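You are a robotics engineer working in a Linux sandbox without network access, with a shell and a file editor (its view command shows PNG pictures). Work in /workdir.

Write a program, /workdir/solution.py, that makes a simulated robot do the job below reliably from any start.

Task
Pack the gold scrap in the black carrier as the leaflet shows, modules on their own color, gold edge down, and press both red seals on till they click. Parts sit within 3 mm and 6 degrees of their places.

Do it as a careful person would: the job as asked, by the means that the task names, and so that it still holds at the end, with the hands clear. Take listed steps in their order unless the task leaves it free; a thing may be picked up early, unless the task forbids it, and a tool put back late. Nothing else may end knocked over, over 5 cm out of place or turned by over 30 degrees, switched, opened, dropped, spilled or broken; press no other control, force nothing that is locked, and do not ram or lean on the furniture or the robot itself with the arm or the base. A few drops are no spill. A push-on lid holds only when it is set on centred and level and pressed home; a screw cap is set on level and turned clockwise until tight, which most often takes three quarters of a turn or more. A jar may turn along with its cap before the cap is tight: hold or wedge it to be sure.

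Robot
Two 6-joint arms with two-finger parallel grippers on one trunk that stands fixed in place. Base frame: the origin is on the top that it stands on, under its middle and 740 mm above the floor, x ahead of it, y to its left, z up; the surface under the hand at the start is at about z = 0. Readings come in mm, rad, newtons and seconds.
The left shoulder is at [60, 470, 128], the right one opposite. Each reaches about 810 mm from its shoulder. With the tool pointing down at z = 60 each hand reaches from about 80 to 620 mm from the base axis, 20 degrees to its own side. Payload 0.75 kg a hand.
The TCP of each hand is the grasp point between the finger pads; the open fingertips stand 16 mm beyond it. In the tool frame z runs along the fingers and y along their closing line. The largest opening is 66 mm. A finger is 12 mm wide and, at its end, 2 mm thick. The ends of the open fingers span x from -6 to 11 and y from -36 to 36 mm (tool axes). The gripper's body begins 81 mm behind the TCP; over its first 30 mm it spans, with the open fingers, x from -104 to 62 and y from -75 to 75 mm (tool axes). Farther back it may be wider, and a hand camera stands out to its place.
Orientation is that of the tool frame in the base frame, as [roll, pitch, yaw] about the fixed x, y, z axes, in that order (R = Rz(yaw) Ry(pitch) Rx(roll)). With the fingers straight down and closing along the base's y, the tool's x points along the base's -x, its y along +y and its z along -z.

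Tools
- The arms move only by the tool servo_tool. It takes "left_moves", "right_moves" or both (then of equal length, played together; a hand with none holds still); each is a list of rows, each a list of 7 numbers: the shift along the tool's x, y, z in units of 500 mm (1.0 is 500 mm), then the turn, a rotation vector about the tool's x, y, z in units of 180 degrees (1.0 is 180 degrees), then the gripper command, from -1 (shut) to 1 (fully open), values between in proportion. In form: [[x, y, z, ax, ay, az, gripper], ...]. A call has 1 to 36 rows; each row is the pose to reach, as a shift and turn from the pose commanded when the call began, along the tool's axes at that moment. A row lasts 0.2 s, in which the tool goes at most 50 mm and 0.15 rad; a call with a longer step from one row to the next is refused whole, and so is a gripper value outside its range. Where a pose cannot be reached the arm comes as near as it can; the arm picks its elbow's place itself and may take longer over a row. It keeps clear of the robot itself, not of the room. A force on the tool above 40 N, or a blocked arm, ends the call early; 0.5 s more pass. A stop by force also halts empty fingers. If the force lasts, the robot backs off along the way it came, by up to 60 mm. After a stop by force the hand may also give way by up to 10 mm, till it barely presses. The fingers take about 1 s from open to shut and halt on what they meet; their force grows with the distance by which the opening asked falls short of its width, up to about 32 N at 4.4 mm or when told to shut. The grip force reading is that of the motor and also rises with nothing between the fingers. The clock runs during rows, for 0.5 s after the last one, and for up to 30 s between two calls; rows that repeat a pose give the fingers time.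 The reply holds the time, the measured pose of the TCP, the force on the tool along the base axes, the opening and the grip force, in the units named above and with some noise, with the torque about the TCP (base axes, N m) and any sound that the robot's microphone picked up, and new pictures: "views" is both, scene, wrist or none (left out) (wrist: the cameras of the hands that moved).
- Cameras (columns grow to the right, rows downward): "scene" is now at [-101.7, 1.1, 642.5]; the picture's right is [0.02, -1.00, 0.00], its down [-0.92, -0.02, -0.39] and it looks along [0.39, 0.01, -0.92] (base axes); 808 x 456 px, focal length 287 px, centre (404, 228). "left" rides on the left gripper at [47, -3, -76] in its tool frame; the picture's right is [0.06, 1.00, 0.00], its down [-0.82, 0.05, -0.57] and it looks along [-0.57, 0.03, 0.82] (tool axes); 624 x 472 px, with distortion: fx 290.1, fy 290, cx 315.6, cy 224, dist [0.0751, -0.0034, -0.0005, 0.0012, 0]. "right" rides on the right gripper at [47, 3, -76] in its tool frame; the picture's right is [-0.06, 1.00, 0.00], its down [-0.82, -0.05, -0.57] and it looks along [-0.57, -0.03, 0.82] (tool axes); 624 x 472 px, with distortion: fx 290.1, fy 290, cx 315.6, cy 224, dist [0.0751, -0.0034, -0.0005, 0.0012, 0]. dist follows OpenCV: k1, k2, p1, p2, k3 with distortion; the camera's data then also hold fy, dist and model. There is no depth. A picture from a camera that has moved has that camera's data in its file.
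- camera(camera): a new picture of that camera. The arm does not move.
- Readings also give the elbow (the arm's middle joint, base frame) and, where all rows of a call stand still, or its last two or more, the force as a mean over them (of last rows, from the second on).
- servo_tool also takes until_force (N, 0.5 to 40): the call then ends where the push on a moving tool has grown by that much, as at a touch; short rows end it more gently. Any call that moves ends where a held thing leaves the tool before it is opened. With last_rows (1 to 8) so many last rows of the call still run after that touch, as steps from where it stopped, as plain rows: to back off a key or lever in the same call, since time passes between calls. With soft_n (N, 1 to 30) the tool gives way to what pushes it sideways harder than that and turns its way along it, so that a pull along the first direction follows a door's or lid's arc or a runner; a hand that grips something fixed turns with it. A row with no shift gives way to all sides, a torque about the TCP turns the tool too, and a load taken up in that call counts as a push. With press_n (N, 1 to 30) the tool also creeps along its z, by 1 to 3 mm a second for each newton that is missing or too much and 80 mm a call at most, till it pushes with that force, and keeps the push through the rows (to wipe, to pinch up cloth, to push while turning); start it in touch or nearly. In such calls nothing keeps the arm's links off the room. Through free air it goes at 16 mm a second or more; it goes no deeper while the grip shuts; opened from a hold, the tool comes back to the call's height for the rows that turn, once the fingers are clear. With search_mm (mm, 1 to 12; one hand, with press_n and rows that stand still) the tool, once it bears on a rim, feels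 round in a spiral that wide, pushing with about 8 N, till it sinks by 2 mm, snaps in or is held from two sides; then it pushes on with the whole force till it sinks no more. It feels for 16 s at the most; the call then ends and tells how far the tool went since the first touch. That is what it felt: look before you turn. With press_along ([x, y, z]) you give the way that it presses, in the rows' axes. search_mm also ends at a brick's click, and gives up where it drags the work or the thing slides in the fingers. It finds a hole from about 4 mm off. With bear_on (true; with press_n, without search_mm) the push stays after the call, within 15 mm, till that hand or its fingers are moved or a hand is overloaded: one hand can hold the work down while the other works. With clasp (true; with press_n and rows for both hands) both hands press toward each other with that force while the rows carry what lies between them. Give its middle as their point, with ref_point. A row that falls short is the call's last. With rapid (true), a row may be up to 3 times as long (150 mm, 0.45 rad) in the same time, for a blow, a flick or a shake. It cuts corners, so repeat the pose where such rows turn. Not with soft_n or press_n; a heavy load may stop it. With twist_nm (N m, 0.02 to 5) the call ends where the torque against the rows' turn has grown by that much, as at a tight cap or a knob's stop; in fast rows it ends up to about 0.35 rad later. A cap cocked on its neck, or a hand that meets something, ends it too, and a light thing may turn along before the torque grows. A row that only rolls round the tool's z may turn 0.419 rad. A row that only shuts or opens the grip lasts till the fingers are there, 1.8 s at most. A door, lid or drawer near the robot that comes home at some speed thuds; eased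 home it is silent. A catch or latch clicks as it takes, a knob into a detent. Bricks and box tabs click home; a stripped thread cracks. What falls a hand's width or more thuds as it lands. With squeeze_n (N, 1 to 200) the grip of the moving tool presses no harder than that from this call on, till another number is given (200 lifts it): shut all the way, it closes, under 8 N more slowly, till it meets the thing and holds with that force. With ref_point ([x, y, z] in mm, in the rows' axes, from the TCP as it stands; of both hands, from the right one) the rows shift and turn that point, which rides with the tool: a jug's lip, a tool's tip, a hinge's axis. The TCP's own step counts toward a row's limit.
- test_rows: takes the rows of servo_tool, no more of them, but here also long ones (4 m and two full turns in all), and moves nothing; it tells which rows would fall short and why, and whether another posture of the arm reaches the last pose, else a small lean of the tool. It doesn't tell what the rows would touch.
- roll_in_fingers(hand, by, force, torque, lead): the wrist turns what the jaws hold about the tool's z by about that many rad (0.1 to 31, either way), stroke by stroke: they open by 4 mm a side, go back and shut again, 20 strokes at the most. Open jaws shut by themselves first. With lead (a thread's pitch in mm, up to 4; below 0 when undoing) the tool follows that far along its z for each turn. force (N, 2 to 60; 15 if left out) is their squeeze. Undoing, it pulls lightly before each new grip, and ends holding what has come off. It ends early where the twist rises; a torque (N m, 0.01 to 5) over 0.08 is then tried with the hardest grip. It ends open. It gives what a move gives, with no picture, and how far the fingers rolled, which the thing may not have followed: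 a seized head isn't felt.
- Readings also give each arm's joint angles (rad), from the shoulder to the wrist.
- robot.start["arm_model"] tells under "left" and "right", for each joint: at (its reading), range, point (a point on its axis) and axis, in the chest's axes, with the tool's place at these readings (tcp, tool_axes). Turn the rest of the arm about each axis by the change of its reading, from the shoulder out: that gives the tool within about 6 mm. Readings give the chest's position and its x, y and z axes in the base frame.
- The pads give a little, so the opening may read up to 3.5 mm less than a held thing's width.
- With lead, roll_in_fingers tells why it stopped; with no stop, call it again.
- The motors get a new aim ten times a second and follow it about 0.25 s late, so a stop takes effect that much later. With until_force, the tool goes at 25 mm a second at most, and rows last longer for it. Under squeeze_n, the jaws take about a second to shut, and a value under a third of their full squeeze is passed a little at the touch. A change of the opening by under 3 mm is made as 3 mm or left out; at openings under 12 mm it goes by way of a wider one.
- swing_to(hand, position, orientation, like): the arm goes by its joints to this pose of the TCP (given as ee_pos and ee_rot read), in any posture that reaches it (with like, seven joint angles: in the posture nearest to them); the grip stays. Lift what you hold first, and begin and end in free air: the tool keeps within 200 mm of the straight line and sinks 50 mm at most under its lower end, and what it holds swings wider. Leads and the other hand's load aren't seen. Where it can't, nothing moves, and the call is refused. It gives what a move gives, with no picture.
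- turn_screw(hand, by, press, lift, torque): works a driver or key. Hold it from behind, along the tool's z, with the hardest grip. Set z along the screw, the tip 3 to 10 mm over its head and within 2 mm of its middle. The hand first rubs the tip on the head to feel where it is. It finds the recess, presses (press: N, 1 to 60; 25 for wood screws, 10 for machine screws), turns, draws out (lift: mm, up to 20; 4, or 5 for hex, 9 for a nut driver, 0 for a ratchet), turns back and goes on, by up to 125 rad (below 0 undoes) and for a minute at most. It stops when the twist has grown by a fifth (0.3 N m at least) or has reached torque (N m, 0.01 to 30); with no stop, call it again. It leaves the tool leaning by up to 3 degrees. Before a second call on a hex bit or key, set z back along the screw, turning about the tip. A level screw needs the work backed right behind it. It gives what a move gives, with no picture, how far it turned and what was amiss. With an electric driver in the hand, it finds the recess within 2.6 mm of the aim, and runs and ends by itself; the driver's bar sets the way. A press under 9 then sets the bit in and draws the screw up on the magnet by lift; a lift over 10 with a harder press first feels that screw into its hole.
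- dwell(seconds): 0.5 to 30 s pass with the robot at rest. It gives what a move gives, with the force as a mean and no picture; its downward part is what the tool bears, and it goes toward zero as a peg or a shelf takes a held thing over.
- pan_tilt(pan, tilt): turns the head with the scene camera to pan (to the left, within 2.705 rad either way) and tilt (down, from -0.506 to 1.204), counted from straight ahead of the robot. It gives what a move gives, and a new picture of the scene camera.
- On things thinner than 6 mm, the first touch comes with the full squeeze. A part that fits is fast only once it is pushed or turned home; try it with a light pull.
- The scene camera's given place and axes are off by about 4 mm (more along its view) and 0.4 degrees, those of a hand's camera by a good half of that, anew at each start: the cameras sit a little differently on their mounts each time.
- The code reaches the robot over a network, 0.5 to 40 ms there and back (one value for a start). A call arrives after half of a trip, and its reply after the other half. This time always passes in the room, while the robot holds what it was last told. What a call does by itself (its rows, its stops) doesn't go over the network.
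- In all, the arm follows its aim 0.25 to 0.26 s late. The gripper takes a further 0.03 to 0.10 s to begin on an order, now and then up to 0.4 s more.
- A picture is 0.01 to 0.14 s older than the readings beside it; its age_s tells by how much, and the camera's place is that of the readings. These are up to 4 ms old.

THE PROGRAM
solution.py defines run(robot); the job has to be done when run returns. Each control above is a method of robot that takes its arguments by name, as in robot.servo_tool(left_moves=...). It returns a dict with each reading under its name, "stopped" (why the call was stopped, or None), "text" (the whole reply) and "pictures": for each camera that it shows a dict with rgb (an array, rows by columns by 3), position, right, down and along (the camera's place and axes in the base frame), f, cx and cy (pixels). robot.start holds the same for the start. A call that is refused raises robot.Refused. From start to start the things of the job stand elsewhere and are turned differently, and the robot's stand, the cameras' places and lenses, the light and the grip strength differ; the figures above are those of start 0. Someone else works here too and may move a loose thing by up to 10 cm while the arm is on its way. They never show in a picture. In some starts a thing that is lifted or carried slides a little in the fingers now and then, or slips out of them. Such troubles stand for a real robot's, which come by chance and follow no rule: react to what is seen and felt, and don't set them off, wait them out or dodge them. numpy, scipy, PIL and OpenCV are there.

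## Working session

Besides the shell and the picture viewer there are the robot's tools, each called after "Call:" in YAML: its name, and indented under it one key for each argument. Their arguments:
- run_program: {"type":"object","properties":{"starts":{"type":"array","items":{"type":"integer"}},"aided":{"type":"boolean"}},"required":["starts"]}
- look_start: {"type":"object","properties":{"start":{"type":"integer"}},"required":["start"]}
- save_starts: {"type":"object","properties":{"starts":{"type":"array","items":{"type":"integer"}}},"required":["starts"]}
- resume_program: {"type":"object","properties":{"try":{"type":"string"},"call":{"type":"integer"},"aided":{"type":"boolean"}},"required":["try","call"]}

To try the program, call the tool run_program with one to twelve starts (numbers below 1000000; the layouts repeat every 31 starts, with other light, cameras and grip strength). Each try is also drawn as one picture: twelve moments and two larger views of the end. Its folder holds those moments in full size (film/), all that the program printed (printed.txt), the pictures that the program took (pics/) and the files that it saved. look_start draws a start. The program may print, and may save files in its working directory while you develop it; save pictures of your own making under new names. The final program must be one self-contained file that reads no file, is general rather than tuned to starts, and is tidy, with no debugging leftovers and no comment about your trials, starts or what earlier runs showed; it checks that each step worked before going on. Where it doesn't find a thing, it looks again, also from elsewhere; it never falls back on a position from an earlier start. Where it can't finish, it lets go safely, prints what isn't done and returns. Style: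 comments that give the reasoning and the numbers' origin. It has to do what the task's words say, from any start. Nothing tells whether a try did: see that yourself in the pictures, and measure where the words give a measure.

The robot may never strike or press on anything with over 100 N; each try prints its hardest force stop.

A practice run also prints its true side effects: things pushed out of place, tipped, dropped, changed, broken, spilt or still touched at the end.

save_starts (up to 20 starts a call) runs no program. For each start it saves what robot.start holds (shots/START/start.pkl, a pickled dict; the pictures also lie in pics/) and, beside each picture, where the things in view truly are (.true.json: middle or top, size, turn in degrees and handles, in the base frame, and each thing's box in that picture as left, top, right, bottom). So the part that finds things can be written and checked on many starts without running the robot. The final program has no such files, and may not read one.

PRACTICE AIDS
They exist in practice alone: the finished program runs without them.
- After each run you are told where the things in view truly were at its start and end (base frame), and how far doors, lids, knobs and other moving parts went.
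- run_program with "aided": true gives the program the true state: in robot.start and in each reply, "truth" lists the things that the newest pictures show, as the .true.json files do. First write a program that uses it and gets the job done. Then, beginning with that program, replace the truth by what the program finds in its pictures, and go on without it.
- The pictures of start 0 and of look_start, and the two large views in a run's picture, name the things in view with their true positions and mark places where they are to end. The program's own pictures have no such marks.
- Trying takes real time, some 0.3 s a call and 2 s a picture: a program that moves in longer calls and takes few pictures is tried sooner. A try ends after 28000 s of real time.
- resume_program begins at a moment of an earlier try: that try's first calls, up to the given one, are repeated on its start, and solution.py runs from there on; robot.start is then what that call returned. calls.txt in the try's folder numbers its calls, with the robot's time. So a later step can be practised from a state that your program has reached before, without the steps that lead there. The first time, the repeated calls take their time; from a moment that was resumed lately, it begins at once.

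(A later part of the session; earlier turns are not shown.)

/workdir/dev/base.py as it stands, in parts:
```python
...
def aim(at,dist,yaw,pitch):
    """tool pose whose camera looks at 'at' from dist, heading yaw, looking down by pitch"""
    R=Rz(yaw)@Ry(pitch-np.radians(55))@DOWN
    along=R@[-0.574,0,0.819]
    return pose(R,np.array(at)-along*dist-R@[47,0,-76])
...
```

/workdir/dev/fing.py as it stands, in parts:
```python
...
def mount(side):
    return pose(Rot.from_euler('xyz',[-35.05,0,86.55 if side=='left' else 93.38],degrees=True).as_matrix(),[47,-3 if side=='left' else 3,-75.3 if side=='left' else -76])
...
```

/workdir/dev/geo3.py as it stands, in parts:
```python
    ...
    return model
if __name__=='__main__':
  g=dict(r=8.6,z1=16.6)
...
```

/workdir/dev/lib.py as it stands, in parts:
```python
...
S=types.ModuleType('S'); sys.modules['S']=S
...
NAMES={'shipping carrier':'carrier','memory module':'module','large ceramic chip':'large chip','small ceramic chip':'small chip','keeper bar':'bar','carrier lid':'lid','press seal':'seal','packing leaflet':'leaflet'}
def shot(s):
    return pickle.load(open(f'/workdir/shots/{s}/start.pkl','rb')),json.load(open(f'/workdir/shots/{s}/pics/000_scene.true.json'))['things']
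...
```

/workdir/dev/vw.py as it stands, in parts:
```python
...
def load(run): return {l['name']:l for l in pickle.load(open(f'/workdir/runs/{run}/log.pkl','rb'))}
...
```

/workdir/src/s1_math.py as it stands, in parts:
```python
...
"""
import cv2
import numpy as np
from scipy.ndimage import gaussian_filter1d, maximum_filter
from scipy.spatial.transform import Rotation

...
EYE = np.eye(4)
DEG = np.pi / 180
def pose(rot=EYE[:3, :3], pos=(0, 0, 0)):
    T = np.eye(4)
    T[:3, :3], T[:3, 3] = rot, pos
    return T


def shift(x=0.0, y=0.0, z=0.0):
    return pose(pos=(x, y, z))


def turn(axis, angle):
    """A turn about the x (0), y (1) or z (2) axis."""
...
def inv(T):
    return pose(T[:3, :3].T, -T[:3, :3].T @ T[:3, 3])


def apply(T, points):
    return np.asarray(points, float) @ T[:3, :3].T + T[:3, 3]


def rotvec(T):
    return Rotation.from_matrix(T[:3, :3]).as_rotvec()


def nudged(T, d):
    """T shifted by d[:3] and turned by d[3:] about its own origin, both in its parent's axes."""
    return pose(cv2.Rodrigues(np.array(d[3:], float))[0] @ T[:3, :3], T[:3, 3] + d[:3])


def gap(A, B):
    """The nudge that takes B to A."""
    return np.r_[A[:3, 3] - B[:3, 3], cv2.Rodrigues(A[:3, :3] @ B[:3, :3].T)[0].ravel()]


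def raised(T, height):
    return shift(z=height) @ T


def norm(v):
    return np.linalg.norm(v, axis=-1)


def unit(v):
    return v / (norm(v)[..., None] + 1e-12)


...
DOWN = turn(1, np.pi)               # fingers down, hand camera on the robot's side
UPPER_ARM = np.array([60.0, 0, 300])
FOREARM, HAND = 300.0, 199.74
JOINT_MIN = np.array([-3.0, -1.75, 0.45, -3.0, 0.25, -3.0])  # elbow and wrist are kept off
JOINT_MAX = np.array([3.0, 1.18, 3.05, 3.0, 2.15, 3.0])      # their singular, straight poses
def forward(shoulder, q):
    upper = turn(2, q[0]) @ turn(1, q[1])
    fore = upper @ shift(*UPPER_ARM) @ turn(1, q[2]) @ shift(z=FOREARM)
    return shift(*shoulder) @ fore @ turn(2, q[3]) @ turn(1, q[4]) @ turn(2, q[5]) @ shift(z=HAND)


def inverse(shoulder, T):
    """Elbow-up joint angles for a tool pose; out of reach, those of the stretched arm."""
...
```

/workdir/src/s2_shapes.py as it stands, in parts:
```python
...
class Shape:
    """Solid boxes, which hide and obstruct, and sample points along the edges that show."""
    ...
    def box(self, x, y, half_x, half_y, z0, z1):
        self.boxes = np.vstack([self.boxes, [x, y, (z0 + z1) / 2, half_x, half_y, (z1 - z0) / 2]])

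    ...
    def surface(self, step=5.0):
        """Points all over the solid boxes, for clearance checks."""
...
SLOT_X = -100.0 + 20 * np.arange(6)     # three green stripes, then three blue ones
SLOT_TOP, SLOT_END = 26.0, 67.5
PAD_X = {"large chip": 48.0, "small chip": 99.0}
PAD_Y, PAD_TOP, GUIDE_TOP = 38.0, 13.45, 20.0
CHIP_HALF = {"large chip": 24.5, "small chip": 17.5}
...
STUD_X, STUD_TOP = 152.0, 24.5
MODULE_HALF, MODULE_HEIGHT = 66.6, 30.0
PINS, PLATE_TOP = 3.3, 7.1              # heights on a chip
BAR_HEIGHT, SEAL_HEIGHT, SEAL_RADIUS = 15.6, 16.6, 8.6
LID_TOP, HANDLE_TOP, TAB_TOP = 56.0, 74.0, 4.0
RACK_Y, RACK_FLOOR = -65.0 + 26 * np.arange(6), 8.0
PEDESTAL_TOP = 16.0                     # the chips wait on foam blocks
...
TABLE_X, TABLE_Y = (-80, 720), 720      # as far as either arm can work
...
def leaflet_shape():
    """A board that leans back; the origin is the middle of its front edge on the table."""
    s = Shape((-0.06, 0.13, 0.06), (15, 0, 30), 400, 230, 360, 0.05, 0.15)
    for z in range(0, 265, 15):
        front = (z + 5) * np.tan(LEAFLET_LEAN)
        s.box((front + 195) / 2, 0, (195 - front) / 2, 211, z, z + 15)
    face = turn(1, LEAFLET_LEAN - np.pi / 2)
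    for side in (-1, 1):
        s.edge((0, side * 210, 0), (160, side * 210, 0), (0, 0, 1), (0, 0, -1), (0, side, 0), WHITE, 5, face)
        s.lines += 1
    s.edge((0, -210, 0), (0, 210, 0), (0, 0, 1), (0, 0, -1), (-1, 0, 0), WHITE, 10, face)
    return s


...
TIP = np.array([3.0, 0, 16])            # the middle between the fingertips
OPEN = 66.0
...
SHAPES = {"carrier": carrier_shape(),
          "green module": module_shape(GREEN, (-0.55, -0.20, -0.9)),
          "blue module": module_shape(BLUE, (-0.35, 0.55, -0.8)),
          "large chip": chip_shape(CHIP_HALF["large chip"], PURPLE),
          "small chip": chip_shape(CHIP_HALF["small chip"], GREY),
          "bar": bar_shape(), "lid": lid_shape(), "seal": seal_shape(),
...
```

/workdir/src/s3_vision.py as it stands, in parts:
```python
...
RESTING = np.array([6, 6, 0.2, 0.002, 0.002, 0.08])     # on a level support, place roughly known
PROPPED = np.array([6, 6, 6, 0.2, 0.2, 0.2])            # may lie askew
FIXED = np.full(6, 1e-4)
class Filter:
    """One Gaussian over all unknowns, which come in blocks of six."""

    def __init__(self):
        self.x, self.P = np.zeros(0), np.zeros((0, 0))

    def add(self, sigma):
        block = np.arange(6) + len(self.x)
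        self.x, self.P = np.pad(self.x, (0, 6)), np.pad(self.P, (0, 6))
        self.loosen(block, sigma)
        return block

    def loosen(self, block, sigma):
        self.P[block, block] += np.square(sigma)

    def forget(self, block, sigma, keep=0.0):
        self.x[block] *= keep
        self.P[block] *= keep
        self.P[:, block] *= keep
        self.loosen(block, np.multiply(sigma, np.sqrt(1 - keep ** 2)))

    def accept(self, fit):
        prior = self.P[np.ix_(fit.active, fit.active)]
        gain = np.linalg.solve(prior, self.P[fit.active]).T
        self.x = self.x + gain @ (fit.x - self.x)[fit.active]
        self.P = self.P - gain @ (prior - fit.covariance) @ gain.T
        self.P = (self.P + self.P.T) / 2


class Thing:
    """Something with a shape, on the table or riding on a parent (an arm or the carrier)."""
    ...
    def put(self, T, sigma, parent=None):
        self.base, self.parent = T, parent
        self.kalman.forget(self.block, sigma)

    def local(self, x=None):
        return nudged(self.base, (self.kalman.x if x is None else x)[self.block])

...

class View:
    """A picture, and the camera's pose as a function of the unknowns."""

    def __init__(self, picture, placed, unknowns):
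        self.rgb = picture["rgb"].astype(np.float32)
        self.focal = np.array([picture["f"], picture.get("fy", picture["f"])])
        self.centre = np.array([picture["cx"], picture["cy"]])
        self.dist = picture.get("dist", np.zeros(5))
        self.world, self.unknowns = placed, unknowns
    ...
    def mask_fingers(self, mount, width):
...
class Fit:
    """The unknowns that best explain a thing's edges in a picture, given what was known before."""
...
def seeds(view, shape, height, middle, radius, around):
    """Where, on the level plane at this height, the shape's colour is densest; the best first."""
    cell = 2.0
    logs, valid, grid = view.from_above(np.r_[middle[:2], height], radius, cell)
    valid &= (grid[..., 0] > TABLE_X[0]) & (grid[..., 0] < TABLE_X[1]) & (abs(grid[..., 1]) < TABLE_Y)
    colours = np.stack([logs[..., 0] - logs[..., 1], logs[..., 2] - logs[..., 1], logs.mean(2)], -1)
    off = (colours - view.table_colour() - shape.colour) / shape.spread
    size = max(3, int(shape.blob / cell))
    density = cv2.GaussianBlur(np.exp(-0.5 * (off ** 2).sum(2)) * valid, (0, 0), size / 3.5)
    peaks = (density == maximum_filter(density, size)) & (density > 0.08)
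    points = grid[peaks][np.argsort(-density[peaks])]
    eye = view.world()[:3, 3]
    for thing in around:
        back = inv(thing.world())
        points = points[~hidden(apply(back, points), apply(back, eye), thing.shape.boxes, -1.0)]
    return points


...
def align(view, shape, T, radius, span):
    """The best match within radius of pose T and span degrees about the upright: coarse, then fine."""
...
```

View /workdir/v/a.png

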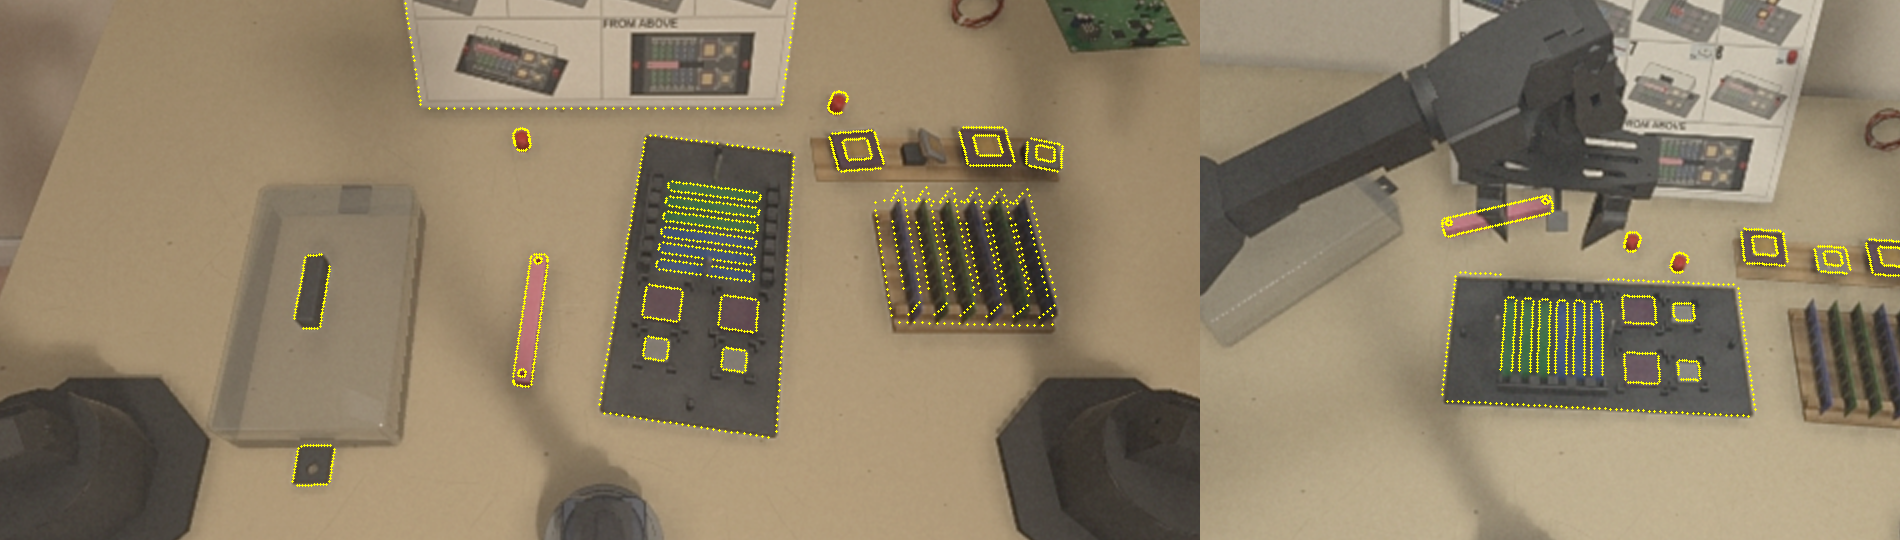

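```bash
cd /workdir; cat > src/s4_arms.py <<'E'
# ----------------------------------------------------------------------------
# The arms
# ----------------------------------------------------------------------------
JOINT_ERROR = np.full(6, 0.025)     # readings are off by up to 6 degrees in all, anew at each start
PLAY = np.array([0.7, 0.7, 0.7, 0.002, 0.002, 0.002])       # flex and backlash, which vary with posture
MOUNT_ERROR = np.array([2, 2, 2, 0.003, 0.003, 0.003])
SAG = np.array([0, 0.012, 0.008, 0, 0, 0])                  # shoulder and elbow rest below their aim
# Friction lets each joint stop anywhere within some 4 to 10 mrad of its aim.  Swung out by
# more than twice that and brought back, it always comes from one side and stops repeatably.
SWING = np.array([0.018, 0, 0, 0.025, 0.025, 0.03])
ROW_SHIFT, ROW_TURN, ROWS = 40.0, 0.11, 18                  # well inside servo_tool's limits


class Trouble(Exception):
    """A step did not work; it may be tried again."""


def gripper_balls(width):
    """The gripper as balls (x, y, z, radius) in the tool frame; the radii include some leeway."""
    balls = [(x, y, -93, 24) for x in (-16, 16) for y in range(-60, 61, 20)]                 # rail
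    balls += [(48, 0, -81, 21)]                                                              # camera
    balls += [(x, y, z, 24) for x, z in ((-60, -130), (-96, -121)) for y in (-17, 17)]       # bracket
    balls += [(0, 0, z, 50) for z in (-135, -170, -205)]                                     # wrist
    for height in (0, 3, 6, 10, 14, 19, 25, 32, 40, 50, 62, 76):   # the fingers taper to their tips
        half, thick, radius = min(5 + 0.4 * height, 29), min(2 + 0.435 * height, 26), 0.03 * height
        balls += [(TIP[0] + x, side * (width / 2 + y), TIP[2] - height, radius) for side in (-1, 1)
                  for x in np.linspace(-half, half, 4 if height < 12 else 6) for y in (0, thick)]
    return np.array(balls, float)


def moved_balls(T, balls):
    return np.c_[apply(T, balls[:, :3]), balls[:, 3]]


def arm_balls(shoulder, q):
    """Upper arm and forearm, which are about 70 mm thick."""
    upper = shift(*shoulder) @ turn(2, q[0]) @ turn(1, q[1])
    elbow = apply(upper, UPPER_ARM)
    wrist = apply(upper @ shift(*UPPER_ARM) @ turn(1, q[2]), [0, 0, FOREARM])
    return np.c_[np.vstack([np.linspace(shoulder, elbow, 6)[3:], np.linspace(elbow, wrist, 6)[1:]]), np.full(8, 52)]


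def strain(q):
    """How awkward a posture is: infinite beyond the joints' ranges, high with the arm stretched."""
    room = np.minimum(q - JOINT_MIN, JOINT_MAX - q)
    if room.min() < 0:
        return np.inf
    return (np.maximum(0, 1 - room / [0.2, 0.2, 0.6, 0.2, 0.2, 0.2]) ** 2) @ [2, 2, 6, 2, 2, 2]


class Arm:
    """One arm.  Poses are true ones; joint angles and aim are in terms of the readings."""

    def __init__(self, robot, kalman, side):
        self.robot, self.kalman, self.side = robot, kalman, side
        start = robot.start
        self.shoulder = np.add(start["chest position"], start["arm_model"][side]["point"][1])
        self.offsets, self.play, self.mount_error = kalman.add(JOINT_ERROR), kalman.add(PLAY), kalman.add(MOUNT_ERROR)
        self.q = None
        self.read(start)
        self.aim = forward(self.shoulder, self.q)
        self.mount = inv(self.aim) @ camera_pose(start["pictures"][side])
        self.fingers = Thing(kalman, "fingers", EYE, FIXED, self)
        self.opening, self.lead, self.held = OPEN, -SAG, None
        self.parked = self.calibrated = False

    def read(self, reply):
        rot = Rotation.from_euler("xyz", reply[self.side + "_ee_rot"]).as_matrix()
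        q = inverse(self.shoulder, pose(rot, reply[self.side + "_ee_pos"]))
        if self.q is not None:
            self.kalman.forget(self.play, PLAY, np.exp(-norm(q - self.q) / 0.5))
        self.q, self.width, self.reply = q, reply[self.side + "_width"], reply

    def world(self, x=None):
        x = self.kalman.x if x is None else x
        return nudged(forward(self.shoulder, self.q + x[self.offsets]), x[self.play])

    def unknowns(self):
        return np.r_[self.offsets, self.play]

    def camera_mount(self, x=None):
        return self.mount @ nudged(EYE, (self.kalman.x if x is None else x)[self.mount_error])

    def joints(self, T):
        """What the joints read with the tool truly at T."""
        return inverse(self.shoulder, nudged(T, -self.kalman.x[self.play])) - self.kalman.x[self.offsets]

    def balls(self, q, gripper):
        true = q + self.kalman.x[self.offsets]
        return np.vstack([moved_balls(forward(self.shoulder, true), gripper), arm_balls(self.shoulder, true)])

    def send(self, aims, **options):
        """One servo_tool call through these aims."""
        steps = [inv(self.aim) @ T for T in aims]
        rows = [[*(D[:3, 3] / 500), *(rotvec(D) / np.pi), 2 * self.opening / OPEN - 1] for D in steps]
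        self.read(self.robot.servo_tool(**{self.side + "_moves": np.array(rows).tolist()}, **options))
        self.aim, self.parked = aims[-1], False
        if self.reply["stopped"]:       # the robot then holds the place where it stands
            self.aim = forward(self.shoulder, self.q)
        return self.reply["stopped"]

    def follow(self, path, **options):
        """Move through these joint readings, in as many rows as it takes."""
        q, aims = inverse(self.shoulder, self.aim), []
        for goal in path:
            goal = np.clip(goal + self.lead, JOINT_MIN - 0.03, JOINT_MAX + 0.03)
            ends = [forward(self.shoulder, p) for p in np.linspace(q, goal, 5)]
            steps = np.array([gap(a, b) for a, b in zip(ends, ends[1:])])
            count = int(4 * max(norm(steps[:, :3]).max() / ROW_SHIFT, norm(steps[:, 3:]).max() / ROW_TURN)) + 1
            aims += [forward(self.shoulder, p) for p in np.linspace(q, goal, count + 1)[1:]]
            q = goal
        for i in range(0, len(aims), ROWS):
            stopped = self.send(aims[i:i + ROWS], **options)
            if stopped:
                raise Trouble(f"the {self.side} arm was stopped: {stopped}")

    def glide(self, start, goal, step=3.0):
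        """The joint path along a straight line, in rows of step mm."""
        d = gap(goal, start)
        count = int(np.ceil(max(norm(d[:3]), 100 * norm(d[3:])) / step - 1e-6))
        return [self.joints(nudged(start, d * (i + 1) / count)) for i in range(count)]

    def grip(self, opening):
        self.opening = min(opening, OPEN)
        self.send([self.aim])

    def approach(self, T, away=EYE[2, :3]):
        """Back off from T, swing every joint to one side, and come in slowly."""
        far, near = shift(*(30 * away)) @ T, shift(*(12 * away)) @ T
        back = [self.joints(shift(*(18 * away)) @ T)] if norm(gap(self.world(), T)[:3]) < 15 else []
        self.follow(back + [self.joints(far)] + [self.joints(far) + SWING] * 2
                    + [self.joints(far), self.joints(near)] + self.glide(near, T))
        # Where the joints stop short this time, they will the next: lead them by as much.
        self.lead = self.lead + 0.8 * np.clip(self.joints(T) - self.q, -0.02, 0.02)

    def joint_readings(self, q):
        """All seven joints as the robot counts them: the third is fixed, the left arm is mirrored."""
        sign = -1 if self.side == "left" else 1
        return [sign * q[0], q[1], 0.0, q[2], sign * q[3], q[4], sign * q[5]]

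    def park_pose(self):
        """Above the arm's own base, where it hides nothing on the table from the scene camera."""
        side = np.sign(self.shoulder[1])
        return shift(self.shoulder[0], self.shoulder[1], 260) @ turn(2, 0.3 * side) @ shift(190) @ DOWN

    def swing(self, T):
        angles = Rotation.from_matrix(T[:3, :3]).as_euler("xyz")
        self.read(self.robot.swing_to(hand=self.side, position=T[:3, 3].tolist(), orientation=angles.tolist(),
                                      like=np.array(self.joint_readings(inverse(self.shoulder, T))).tolist()))
        self.aim = forward(self.shoulder, self.q) if self.reply["stopped"] else T


class Obstacles:
    """The table, the things' boxes and the robot's own parts."""

    def __init__(self, placed_boxes, balls=np.zeros((0, 4))):
        self.balls = balls
        self.rot = np.concatenate([np.tile(T[:3, :3], (len(boxes), 1, 1)) for T, boxes in placed_boxes])
        self.middle = np.vstack([apply(T, boxes[:, :3]) for T, boxes in placed_boxes])
        self.half = np.vstack([boxes[:, 3:] for _, boxes in placed_boxes])

    def clearance(self, balls, enough=20.0):
        points, radii = balls[:, :3], balls[:, 3]
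        least = min(enough, (points[:, 2] - radii).min())
        reach = np.einsum("nij,nj->ni", abs(self.rot), self.half) + enough
        near = (abs(points[:, None] - self.middle) < reach + radii[:, None, None]).all(2)
        i, n = near.nonzero()
        if len(i):
            out = abs(np.einsum("kij,ki->kj", self.rot[n], points[i] - self.middle[n])) - self.half[n]
            least = min(least, (norm(np.maximum(out, 0)) + np.minimum(out.max(1), 0) - radii[i]).min())
        if len(self.balls):
            least = min(least, ball_clearance(balls, self.balls))
        return least


def ball_clearance(a, b):
    return (cdist(a[:, :3], b[:, :3]) - a[:, 3:] - b[:, 3]).min()


E
python3 - <<'E'
p='/workdir/src/s1_math.py'; s=open(p).read()
s=s.replace('from scipy.spatial.transform','from scipy.spatial.distance import cdist\nfrom scipy.spatial.transform')
open(p,'w').write(s)
p='/workdir/src/s3_vision.py'; s=open(p).read()
s=s.replace('''class View:''','''def camera_pose(picture):
    axes = np.array([picture["right"], picture["down"], picture["along"]]).T
    return pose(Rotation.from_matrix(axes).as_matrix(), picture["position"])


class View:''')
s=s.replace('maximum_filter(density, size))','maximum_filter(density, size // 2 + 1))')
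open(p,'w').write(s)
p='/workdir/src/s2_shapes.py'; s=open(p).read()
s=s.replace('(15, 0, 30), 400, 230, 360, 0.05, 0.15)','(15, 0, 30), 400, 230, 150, 0.05, 0.15)')
open(p,'w').write(s)
E
python3 - <<'E'
import pickle,glob,numpy as np
for s in range(31):
    d=pickle.load(open(f'/workdir/shots/{s}/start.pkl','rb'))
    print(s,d['chest position'],d['left_ee_pos'],d['right_ee_pos'],end=' | ' if s%2==0 else '\n')
E
```

```text
0 [0.1, 0.0, 127.9] [287.2, 3.0, 206.2] [315.7, -448.3, 268.7] | 1 [-0.0, -0.1, 128.2] [278.8, 218.4, 312.1] [346.4, -54.4, 207.4]
2 [0.1, 0.0, 127.9] [287.0, 10.5, 206.4] [308.6, -362.7, 289.9] | 3 [-0.0, 0.1, 128.0] [287.0, 7.8, 205.9] [307.9, -283.8, 325.4]
4 [-0.1, 0.0, 127.9] [344.2, 74.5, 206.4] [294.1, -196.3, 307.6] | 5 [0.0, 0.0, 128.1] [367.2, 199.7, 209.4] [337.7, -97.0, 208.3]
6 [0.2, 0.1, 128.0] [267.8, 322.6, 341.9] [287.8, 3.0, 206.8] | 7 [-0.0, 0.1, 128.0] [340.2, 91.0, 208.0] [354.0, -220.6, 209.6]
8 [0.1, 0.1, 128.0] [338.4, 99.4, 239.8] [361.6, -207.6, 210.0] | 9 [-0.1, 0.1, 127.9] [286.4, 13.8, 205.8] [285.8, -346.8, 322.4]
10 [-0.1, -0.1, 128.0] [347.3, 57.1, 206.3] [347.3, -231.2, 255.6] | 11 [-0.1, 0.1, 128.0] [394.7, 471.5, 225.5] [386.6, -421.6, 232.7]
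12 [-0.0, -0.0, 128.2] [287.2, 4.5, 207.1] [351.3, -358.9, 271.5] | 13 [0.0, -0.0, 128.0] [396.1, 468.2, 264.9] [298.8, -372.8, 271.1]
14 [-0.0, 0.1, 128.0] [341.8, 86.3, 206.9] [321.4, -145.7, 257.1] | 15 [-0.1, -0.1, 127.7] [287.1, -4.4, 207.2] [280.3, -393.4, 288.7]
16 [-0.1, 0.0, 127.9] [287.4, -2.4, 207.1] [320.6, -466.6, 256.8] | 17 [-0.1, 0.1, 128.3] [287.5, -11.4, 206.1] [307.0, -384.3, 324.4]
18 [0.0, 0.0, 128.1] [287.4, -5.0, 205.7] [293.7, -298.1, 329.9] | 19 [-0.1, -0.0, 128.2] [328.2, 129.8, 208.3] [315.7, -157.3, 208.3]
20 [-0.1, 0.0, 127.9] [330.9, 123.0, 207.7] [314.2, -162.1, 263.1] | 21 [0.1, -0.1, 128.2] [350.5, 30.7, 207.1] [309.3, -282.4, 329.5]
22 [-0.1, -0.1, 128.0] [346.3, 66.5, 236.4] [342.5, -239.2, 264.8] | 23 [-0.0, 0.0, 128.1] [395.5, 468.6, 238.3] [382.8, -462.7, 244.1]
24 [0.0, 0.1, 128.0] [376.0, 181.6, 208.1] [330.5, -119.7, 207.9] | 25 [-0.2, 0.1, 127.8] [396.6, 468.7, 294.2] [272.4, -423.8, 300.7]
26 [-0.0, -0.0, 128.0] [345.3, 68.4, 207.7] [311.8, -167.3, 272.3] | 27 [0.1, 0.0, 128.0] [334.8, 110.9, 207.7] [364.0, -203.7, 208.8]
28 [-0.1, -0.0, 128.1] [286.9, 15.4, 206.4] [378.0, -434.5, 252.7] | 29 [0.1, 0.0, 128.0] [335.3, 109.9, 235.9] [305.7, -176.9, 264.5]
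30 [0.1, -0.1, 127.9] [394.2, 469.3, 201.6] [292.9, -358.8, 338.6] | 
```

```bash
cd /workdir; cat > src/s5_cell.py <<'E'
# ----------------------------------------------------------------------------
# The work cell: what is where, and how to move among it
# ----------------------------------------------------------------------------
HEAD_ERROR = np.array([3, 3, 5, 0.006, 0.006, 0.006])       # 4 mm and 0.4 degrees, as specified
HEAD_TILT = 1.15                                            # shows the table from the trunk to its far edge
IN_GRIP = np.array([2, 0.3, 2, 0.006, 0.04, 0.004])         # the pads fix all but sliding and pivoting
STANDING = np.array([6, 6, 0.2, 0.04, 0.04, 0.08])          # a module can lean in its slot
TABLE_MIDDLE = np.array([320.0, 0, 0])


def lies(kind):
    """The ways a thing may wait to be picked up: (pose, doubt), the usual one first."""
    if kind in CHIP_HALF:   # on its foam block, tipped off the block's edge, or on the table
        tipped = shift(z=13) @ turn(0, 35 * DEG)
        return ([(shift(z=PEDESTAL_TOP), RESTING), (EYE, RESTING)]
                + [(turn(2, k * np.pi / 2) @ tipped, PROPPED) for k in range(4)])
    return [(EYE, RESTING)]


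class Cell:
    def __init__(self, robot):
        self.robot, self.kalman = robot, Filter()
        self.arms = [Arm(robot, self.kalman, side) for side in ("left", "right")]
        self.head_error = self.kalman.add(HEAD_ERROR)
        self.things, self.carrier = [], None
        stand = Shape()
        stand.box(0, 0, 62, 62, 0, 700)
        for arm in self.arms:
            stand.box(*arm.shoulder[:2], 100, 100, 0, 25)
            stand.box(*arm.shoulder[:2], 60, 60, 0, 170)
        self.fixtures = [(EYE, stand.boxes)]

    def other(self, arm):
        return self.arms[arm is self.arms[0]]

    def all(self, kind):
        return [t for t in self.things if t.kind == kind]

    def obstacles(self, without=(), beside=None):
        """Everything that is not in a hand; beside an arm, the other arm and its load as well."""
        placed = [(t.world(), t.shape.boxes) for t in self.things
                  if t not in without and (beside is None or t is not beside.held)]
        if beside is None:
            return Obstacles(self.fixtures + placed)
        other = self.other(beside)
        return Obstacles(self.fixtures + placed, other.balls(other.q, gripper_balls(other.width)))

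    # -- moving ---------------------------------------------------------------
    def travel(self, arm, T):
        """Go to T by the lowest way that keeps clear of everything."""
        gripper = gripper_balls(max(arm.width, arm.opening))
        if arm.held:
            load = apply(arm.held.local(), arm.held.shape.surface(arm.held.shape.extent / 14 + 3))
            gripper = np.vstack([gripper, np.c_[load, np.zeros(len(load))]])
        obstacles, start, goal = self.obstacles(beside=arm), arm.world(), arm.joints(T)
        ends = [obstacles.clearance(arm.balls(q, gripper)) for q in (arm.q, goal)]
        best = (-np.inf, None)
        for level, fold in ((0, 0), (130, 0), (170, 0), (0, 0.3), (170, 0.3), (240, 0), (240, 0.5), (320, 0.5)):
            a, b = (np.clip(arm.joints(raised(P, max(0, level - P[2, 3]))), JOINT_MIN, JOINT_MAX) for P in (start, T))
            middle = np.clip((a + b) / 2 + fold * np.array([0, -1, 0.7, 0, 0.3, 0]), JOINT_MIN, JOINT_MAX)
            path = [arm.q, a, middle, b, goal]
            steps = np.vstack([np.linspace(p, q, int(abs(q - p).max() / 0.03) + 2) for p, q in zip(path, path[1:])])
            # Near either end the way need only be as free as that end is.
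            need = np.minimum(18, np.minimum(ends[0] + 80 * norm(steps - arm.q), ends[1] + 80 * norm(steps - goal)) - 2)
            spare = min(obstacles.clearance(arm.balls(q, gripper)) - n for q, n in zip(steps, need))
            if spare > best[0]:
                best = (spare, [q for p, q in zip(path, path[1:]) if norm(q - p) > 1e-3])
            if spare >= 0:
                break
        if best[0] < -12:
            raise Trouble(f"the {arm.side} arm has no free way")
        arm.follow(best[1])

    def park(self, arm):
        if not arm.parked:
            self.travel(arm, arm.park_pose())
            arm.swing(arm.park_pose())      # an absolute pose, so the aim is known exactly again
            arm.parked = True

    # -- looking --------------------------------------------------------------
    def look(self, arm):
        picture = self.robot.camera(camera=arm.side)["pictures"][arm.side]
        view = View(picture, lambda x=None: arm.world(x) @ arm.camera_mount(x), np.r_[arm.unknowns(), arm.mount_error])
        if not arm.calibrated and arm.width > OPEN - 1:
            fit = Fit(self.kalman, view, arm.fingers, [])
            if fit.share > 0.6:
                self.kalman.accept(fit)
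        view.mask_fingers(arm.camera_mount(), max(arm.width, 0))
        return view

    def overview(self, pan=0.0):
        """A picture from the head, with the empty hands out of the way."""
        for arm in self.arms:
            if not arm.held:
                self.park(arm)
        picture = self.robot.pan_tilt(pan=pan, tilt=HEAD_TILT)["pictures"]["scene"]
        given = camera_pose(picture)
        return View(picture, lambda x=None: given @ nudged(EYE, (self.kalman.x if x is None else x)[self.head_error]),
                    self.head_error)

    def viewpoint(self, point, distance, arms=None, unlike=()):
        """The easiest (arm, pose) with the point in sight above the fingers, not near earlier poses."""
        options, obstacles, gripper = [], self.obstacles(), gripper_balls(OPEN)
        sight = shift(0.3 * distance - 47, 0, 76 - 0.95 * distance)     # 17 degrees off the tool's axis
        for arm in arms or self.arms:
            for heading, lean in itertools.product(np.arange(0, 360, 20) * DEG, np.array([0, 15, 30, 45]) * DEG):
                T = shift(*point) @ turn(2, heading) @ DOWN @ turn(1, -lean) @ sight
                q = arm.joints(T)
                cost = strain(q) + 2 * lean + 0.3 * norm(q - arm.q) + arm.parked
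                if cost < np.inf and all(norm(rotvec(inv(P) @ T)) > 0.7 for P in unlike):
                    options.append((cost, arm, T))
        for _, arm, T in sorted(options, key=lambda option: option[0]):
            eye = apply(T, arm.mount[:3, 3])
            if (obstacles.clearance(arm.balls(arm.joints(T), gripper)) >= 15
                    and obstacles.clearance(np.c_[np.linspace(eye, point, 30)[:-8], np.zeros(22)]) > 0):
                return arm, T
        raise Trouble("no hand camera can get a view of the place")

    def look_at(self, point, distance, arms=None, unlike=()):
        arm, T = self.viewpoint(point, distance, arms, unlike)
        if not self.other(arm).held:
            self.park(self.other(arm))
        arm.opening = OPEN
        self.travel(arm, T)
        return arm, self.look(arm)

    def track(self, view, thing, radius=15.0, enough=0.5):
        """Refine a thing that should be in view; if it fits badly there, also try round about."""
        fit, certain = Fit(self.kalman, view, thing, self.things), self.kalman.P.copy()
        if fit.share < 0.85 and fit.expected >= 20 and radius and thing.parent is None:
            guess = align(view, thing.shape, thing.world(), radius, min(10, thing.shape.period / 2))[1]
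            self.kalman.loosen(thing.block, RESTING)
            shifted = Fit(self.kalman, view, thing, self.things, guess)
            if shifted.hits > 1.2 * fit.hits + 3 and shifted.share > enough:
                fit = shifted
            else:
                self.kalman.P = certain
        if fit.share > enough:
            self.kalman.accept(fit)
        return fit.share > enough

    def detect(self, view, thing, middle, radius, enough=0.55):
        """Seek a thing of this kind that is not yet accounted for, and place the thing there."""
        shape, others = thing.shape, [t for t in self.things if t is not thing]
        taken = Obstacles(self.fixtures + [(t.world(), t.shape.boxes) for t in others])
        best, ways = (0, None), lies(thing.kind)
        for seed in seeds(view, shape, apply(ways[0][0], shape.anchor)[2], middle, radius, others)[:8]:
            eye = view.world()[:3, 3]
            for rank, (lie, doubt) in enumerate(ways):
                anchor = apply(lie, shape.anchor)
                on_ray = eye + (seed - eye) * (anchor[2] - eye[2]) / (seed[2] - eye[2])
                _, T = align(view, shape, shift(*(on_ray - anchor)) @ lie, max(8, 0.55 * shape.blob), shape.period / 2)
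                if taken.clearance(np.r_[apply(T, shape.boxes[0, :3]), 0][None]) < 2:
                    continue
                trial = Filter(self.kalman)
                fit = Fit(trial, view, Thing(trial, thing.kind, T, doubt), others)
                score = fit.share - 0.08 * (rank > 0)       # the other ways have more freedom to fit
                if score > best[0]:
                    best = (score, T, doubt)
            if best[0] > 0.8:
                break
        if best[0] < enough:
            return False
        thing.put(*best[1:])
        self.kalman.accept(Fit(self.kalman, view, thing, others))
        if thing not in self.things:
            self.things.append(thing)
        return True

    def hunt(self, thing, near):
        """Look for a thing with the hand cameras, from close to a place outward over the whole table."""
        spots = [np.array([x, y, 0.0]) for x in (120, 320, 520) for y in range(-500, 501, 200)]
        for spot in [near, near] + sorted(spots, key=lambda s: norm(s - near)):
            try:
                _, view = self.look_at(spot, 260, unlike=[arm.world() for arm in self.arms if spot is near])
            except Trouble:
                continue
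            if self.detect(view, thing, spot, 220):
                return True
        return False

    def find(self, thing, near):
        """Find a thing anew: from the head, from the head turned aside, and then from the hands."""
        for pan in (0, 0.35 * np.sign(near[1] + 1e-6)):
            if self.detect(self.overview(pan), thing, TABLE_MIDDLE, TABLE_Y):
                return
        if not self.hunt(thing, near):
            raise Trouble(f"the {thing.kind} is nowhere to be seen")

    # -- the first survey -----------------------------------------------------
    def survey(self):
        for arm in self.arms:
            arm.swing(arm.park_pose())
            arm.parked = True
        view, missing = self.overview(), []
        for kind in ("carrier", "leaflet", "rack", "lid", "bar", "seal", "seal") + 2 * ("large chip",):
            thing = Thing(self.kalman, kind, EYE)
            if not self.detect(view, thing, TABLE_MIDDLE, TABLE_Y, 0.45):
                missing.append(thing)
        for thing in missing:
            self.find(thing, TABLE_MIDDLE)
        self.carrier = self.all("carrier")[0]
        for arm in self.arms:
            self.calibrate(arm)
        self.survey_rack()
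        self.survey_chips()

    def calibrate(self, arm):
        """Two views of the carrier tell most of what this arm's readings are off by."""
        seen = []
        for radius in (60, 20, 20, 20):
            _, view = self.look_at(self.carrier.world()[:3, 3], 300, [arm], seen)
            if self.track(view, self.carrier, radius, 0.7):
                seen.append(arm.world())
            else:
                self.find(self.carrier, self.carrier.world()[:3, 3])
            if len(seen) == 2:
                arm.calibrated = True
                return
        raise Trouble(f"the {arm.side} camera does not see the carrier")

    def survey_rack(self):
        rack, seen = self.all("rack")[0], []
        for _ in range(3):
            arm, view = self.look_at(rack.world()[:3, 3], 220, unlike=seen)
            seen.append(arm.world())
            self.track(view, rack, 25, 0.3)
            for y in RACK_Y:
                T = rack.world() @ shift(0, y, RACK_FLOOR)
                if all(norm(t.world()[:3, 3] - T[:3, 3]) > 12 for t in self.things if t.kind in MODULES):
                    score, T, kind = max(((*align(view, SHAPES[kind], T, 8, 3), kind) for kind in MODULES),
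                                         key=lambda option: option[0])
                    module = Thing(self.kalman, kind, T, STANDING)
                    if score > 0.3 and self.track(view, module, 0, 0.35):
                        self.things.append(module)
            if all(len(self.all(kind)) == 3 for kind in MODULES):
                break
        self.things.remove(rack)
        self.fixtures.append((rack.world(), rack.shape.boxes))

    def survey_chips(self):
        """The head sees the small chips poorly, but they wait among the large ones."""
        near = np.mean([t.world()[:3, 3] for t in self.all("large chip")], 0)
        for _ in range(2):
            if not self.hunt(Thing(self.kalman, "small chip", EYE), near):
                raise Trouble("a small chip is nowhere to be seen")
        for kind in CHIP_HALF:      # the foam blocks stay when the chips have left
            self.fixtures += [(shift(*t.world()[:2, 3]), np.array([[0, 0, 2, 40, 45, 2], [0, 0, 8, 11, 11, 7.5]]))
                              for t in self.all(kind)]


E
cat > src/s6_plan.py <<'E'
# ----------------------------------------------------------------------------
# Choosing arms and grasps
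# ----------------------------------------------------------------------------
HOVER = 60.0                        # this far above a grasp or a seat, a load clears the carrier's posts
LEANS = np.arange(-40, 41, 10) * DEG


class Grasp:
    """A pinch: the tool's pose in the thing's frame, and the opening before and after."""

    def __init__(self, tips, facing, lean, width, opening, cost=0.0):
        # Leaning lowers one corner of the 10 mm wide tips, so they are raised by as much.
        self.T = shift(*tips) @ facing @ shift(z=-5 * abs(np.sin(lean))) @ turn(1, lean) @ shift(*-TIP)
        self.width, self.opening, self.cost = width, opening, cost + (lean / (25 * DEG)) ** 2
        self.places = True          # whether the hand camera sees enough of the thing to seat it


def grasps(kind):
    quarters = [turn(2, k * np.pi / 2) @ DOWN for k in range(4)]
    if kind in MODULES:
        # On the bare strip under the top edge, and off the middle: there the fingers miss the
        # posts, and the camera can see the near end.  Neighbours stand 20 mm apart.
        found = []
        for x, facing, lean in itertools.product((-54, -44, -32, 32, 44, 54), quarters[::2], LEANS):
            grasp = Grasp((x, 0, MODULE_HEIGHT - 11), facing, lean, 1.3, 16, (abs(x) - 32) / 30)
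            grasp.places = x * facing[0, 0] > 0
            found.append(grasp)
        return found
    if kind in CHIP_HALF:
        width = 2 * CHIP_HALF[kind]
        return [Grasp((0, 0, 1.2), facing, lean, width, width + 11) for facing in quarters for lean in LEANS]
    if kind == "seal":
        return [Grasp((0, 0, 5), turn(2, k * np.pi / 8) @ DOWN, lean, 2 * SEAL_RADIUS, 32)
                for k in range(16) for lean in LEANS]
    tips, width = {"bar": ((0, 0, 4), 15.8), "lid": ((0, 0, LID_TOP + 3), 18)}[kind]
    return [Grasp(tips, facing, lean, width, 34) for facing in quarters[::2] for lean in LEANS]


def turned_copies(kind, T):
    """All the poses in which a thing looks the same as in T."""
    count = min(16, 360 // SHAPES[kind].period)
    return [T @ turn(2, 2 * np.pi * k / count) for k in range(count)]


def reach_cost(arm, T):
    return max(strain(arm.joints(T)), strain(arm.joints(raised(T, HOVER))))


def tightness(clearance):
    return np.inf if clearance < 0.3 else 3 * max(0, 1 - clearance / 6) ** 2


def cheapest(options, extra):
    """The best of (cost, ...) options once a slow extra cost is added; None if all are infinite."""
    best = (np.inf, None)
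    for option in sorted(options, key=lambda option: option[0]):
        if option[0] >= best[0]:
            break
        cost = option[0] + extra(*option[1:])
        if cost < best[0]:
            best = (cost, *option[1:])
    return best if best[0] < np.inf else None


class Planner:
    """Ways to bring one thing from where it is to one of its goals."""

    def __init__(self, cell, thing):
        self.cell, self.thing, self.grasps = cell, thing, grasps(thing.kind)
        self.obstacles = cell.obstacles(without=[thing])

    def stances(self, arm, T, placing):
        """(cost, grasp) for each grasp with which the arm gets at the thing in pose T."""
        options = [(reach_cost(arm, T @ g.T), g) for g in self.grasps if g.places or not placing]
        return [(cost, g) for cost, g in options if cost < np.inf]

    def crowding(self, arm, tool, opening):
        return tightness(self.obstacles.clearance(arm.balls(arm.joints(tool), gripper_balls(opening))))

    def direct(self, start, goals, arms=None):
        """(cost, arm, grasp, goal): one arm picks the thing up and sets it down."""
        options = [(cost + g.cost + reach_cost(arm, goal @ g.T) + 0.3 * arm.parked, arm, g, goal)
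                   for arm in arms or self.cell.arms for cost, g in self.stances(arm, start, True) for goal in goals]
        picking = functools.lru_cache(None)(lambda arm, g: self.crowding(arm, start @ g.T, g.opening))
        return cheapest(options, lambda arm, g, goal: picking(arm, g) + self.crowding(arm, goal @ g.T, g.opening))

    def relay(self, start, goals):
        """(cost, arm, grasp, spot): set it down on a free spot from which the other arm can go on."""
        outline = self.thing.shape.surface(10)
        outline = np.c_[outline[:, :2], np.full(len(outline), 30), np.full(len(outline), 28)]
        low = outline - (0, 0, 27, 28)
        spots = [shift(x, y) @ turn(2, a) for x in range(100, 460, 20) for y in range(-160, 161, 20)
                 for a in (0, np.pi / 2)]
        spots = [T for T in spots if self.obstacles.clearance(moved_balls(T, outline)) > 0
                 and self.obstacles.clearance(moved_balls(T, low * (1.5, 1.5, 1, 1))) > 2]
        spots.sort(key=lambda T: max(norm(T[:3, 3] - arm.shoulder) for arm in self.cell.arms))
        options = []
        for spot in spots[:24:3]:
            first = self.direct(start, turned_copies(self.thing.kind, spot))
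            second = first and self.direct(spot, goals)
            if second:
                options.append((first[0] + second[0], *first[1:]))
        return min(options, key=lambda option: option[0], default=None)

    def handover(self, start, goals, held=None):
        """(cost, giver, grasp, meeting pose, taker's grasp): pass the thing from hand to hand."""
        options = []
        for giver in [self.thing.parent] if held else self.cell.arms:
            taker = self.cell.other(giver)
            gives = [(0, held)] if held else [(cost + g.cost + self.crowding(giver, start @ g.T, g.opening), g)
                                              for cost, g in self.stances(giver, start, False)]
            takes = [(cost + g.cost + self.crowding(taker, goal @ g.T, g.opening), g)
                     for goal in goals for cost, g in self.stances(taker, goal, True)]
            options += [(a + b, giver, give, take) for a, give in gives for b, take in takes]

        def extra(giver, give, take):
            apart = ball_clearance(moved_balls(give.T, gripper_balls(give.opening)),
                                   moved_balls(take.T, gripper_balls(take.opening)))
            return np.inf if apart < 14 else (self.meeting(giver, give, take) or [np.inf])[0]
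        best = cheapest(options, extra)
        return best and (*best[:3], self.meeting(*best[1:])[1], best[3])

    @functools.lru_cache(None)
    def meeting(self, giver, give, take):
        """(cost, pose of the thing) at which both hands can hold it at ease, low over the table."""
        taker, options = self.cell.other(giver), []
        up = -unit(give.T[:3, 2] + take.T[:3, 2])
        level = pose(Rotation.align_vectors([[0, 0, 1]], [up])[0].as_matrix())
        for x, y, heading in itertools.product((190, 250, 310), (-60, 0, 60), np.arange(0, 360, 20) * DEG):
            T = shift(x, y, 85) @ turn(2, heading) @ level
            options.append((strain(giver.joints(raised(T @ give.T, 30))) + strain(taker.joints(raised(T @ take.T, 50))), T))

        def extra(T):
            a, b = (arm.balls(arm.joints(T @ g.T), gripper_balls(g.opening)) for arm, g in ((giver, give), (taker, take)))
            return 0 if min(ball_clearance(a, b), self.obstacles.clearance(np.vstack([a, b]))) >= 14 else np.inf
        return cheapest(options, extra)


E
python3 - <<'E'
p='/workdir/src/s1_math.py'; s=open(p).read()
s=s.replace('import cv2\n','import functools\nimport itertools\n\nimport cv2\n')
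open(p,'w').write(s)
p='/workdir/src/s3_vision.py'; s=open(p).read()
s=s.replace('''    def __init__(self):
        self.x, self.P = np.zeros(0), np.zeros((0, 0))''','''    def __init__(self, like=None):
        self.x, self.P = (like.x.copy(), like.P.copy()) if like else (np.zeros(0), np.zeros((0, 0)))''')
open(p,'w').write(s)
p='/workdir/src/s2_shapes.py'; s=open(p).read()
s=s.replace('MODULE_HALF, MODULE_HEIGHT =','MODULES = ("green module", "blue module")\nMODULE_HALF, MODULE_HEIGHT =')
open(p,'w').write(s)
E
cat > dev/t3.py <<'E'
"""planner on all layouts, from the truth"""
from lib import *
class Fake: pass
def cell_of(s):
    d,truth=shot(s); r=Fake(); r.start=d; c=S.Cell(r)
    mods=sorted([o for o in truth if 'module' in o['name']],key=lambda o:o['centre'][1])
    for i,o in enumerate(mods): c.things.append(S.Thing(c.kalman,S.MODULES['BGBGGB'[i]=='B'],S.shift(*o['centre'][:2],8)))
    c.fixtures.append((S.shift(*np.mean([o['centre'][:2] for o in mods],0)),S.SHAPES['rack'].boxes))
    for o in truth:
        k=NAMES.get(o['name'])
        if k in (None,'module'): continue
        T=S.shift(*o['centre'][:2],16 if 'chip' in k else 0)@S.turn(2,o['yaw']*S.DEG)
        if k=='leaflet': T=T@S.turn(2,np.pi/2)@S.shift(-96.5)
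        if k=='carrier' and 0: pass
        c.things.append(S.Thing(c.kalman,k,T))
        if 'chip' in k: c.fixtures.append((S.shift(*T[:2,3]),np.array([[0,0,2,40,45,2],[0,0,8,11,11,7.5]])))
    c.carrier=c.all('carrier')[0]
    return c
def seats(k):
    if k in S.MODULES: return [S.shift(x,0,8)@S.turn(2,np.pi/2) for x in S.SLOT_X.reshape(2,3)[S.MODULES.index(k)]]
    if k in S.PAD_X: return [S.shift(S.PAD_X[k],s*38,13.45) for s in (-1,1)]
    return {'bar':[S.shift(-50,0,38)],'lid':[S.shift(z=8)],'seal':[S.shift(s*152,0,12) for s in (-1,1)]}[k]
def lean(g): return np.degrees(np.arctan2(g.T[2,0],-g.T[2,2]))
if __name__=='__main__':
  for s in map(int,sys.argv[1:]):
    c=cell_of(s); line=f'{s:2d}'; t0=time.time()
    for k in (*S.MODULES,'large chip','small chip','bar','lid','seal'):
        line+=' |'
        for th,seat in zip(c.all(k),seats(k)):
            P=S.Planner(c,th); goals=S.turned_copies(k,c.carrier.world()@seat)
            d=P.direct(th.world(),goals); txt=f'{d[1].side[0]}{d[0]:.0f}/{lean(d[2]):.0f}' if d else '-'
            if not d or d[0]>6:
                h=P.handover(th.world(),goals) if k in S.MODULES else P.relay(th.world(),goals)
                txt+=(f'H{h[0]:.0f}' if h else 'H!!')
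            line+=' '+txt
            th.put(seat,S.FIXED,c.carrier)
    print(line,f'{time.time()-t0:.0f}s',flush=True)
E
cd dev; timeout 550 python3 t3.py 0 4 8
```

```text
 0 | r0/-0 r0/-0 r0/-0 | r1/-0 r0/-0 r0/-0 | r0/-0 r0/-0 | r0/-0 r0/-0 | l3/-30 | l1/20 | l0/-10 r0/-10 3s
 4 | -H2 -H3 r3/-10 | r1/-10 r0/-0 r0/-0 | r0/-0 r0/-0 | r0/-0 r0/-0 | l0/-0 | l0/-0 | -H1 r0/-10 16s
 8 | -H2 -H3 r7/20H3 | r2/-0 r1/-0 r0/-0 | r0/10 r0/-0 | r3/30 r0/-0 | l0/-0 | l0/-0 | l1/-20 r2/30 6s
```

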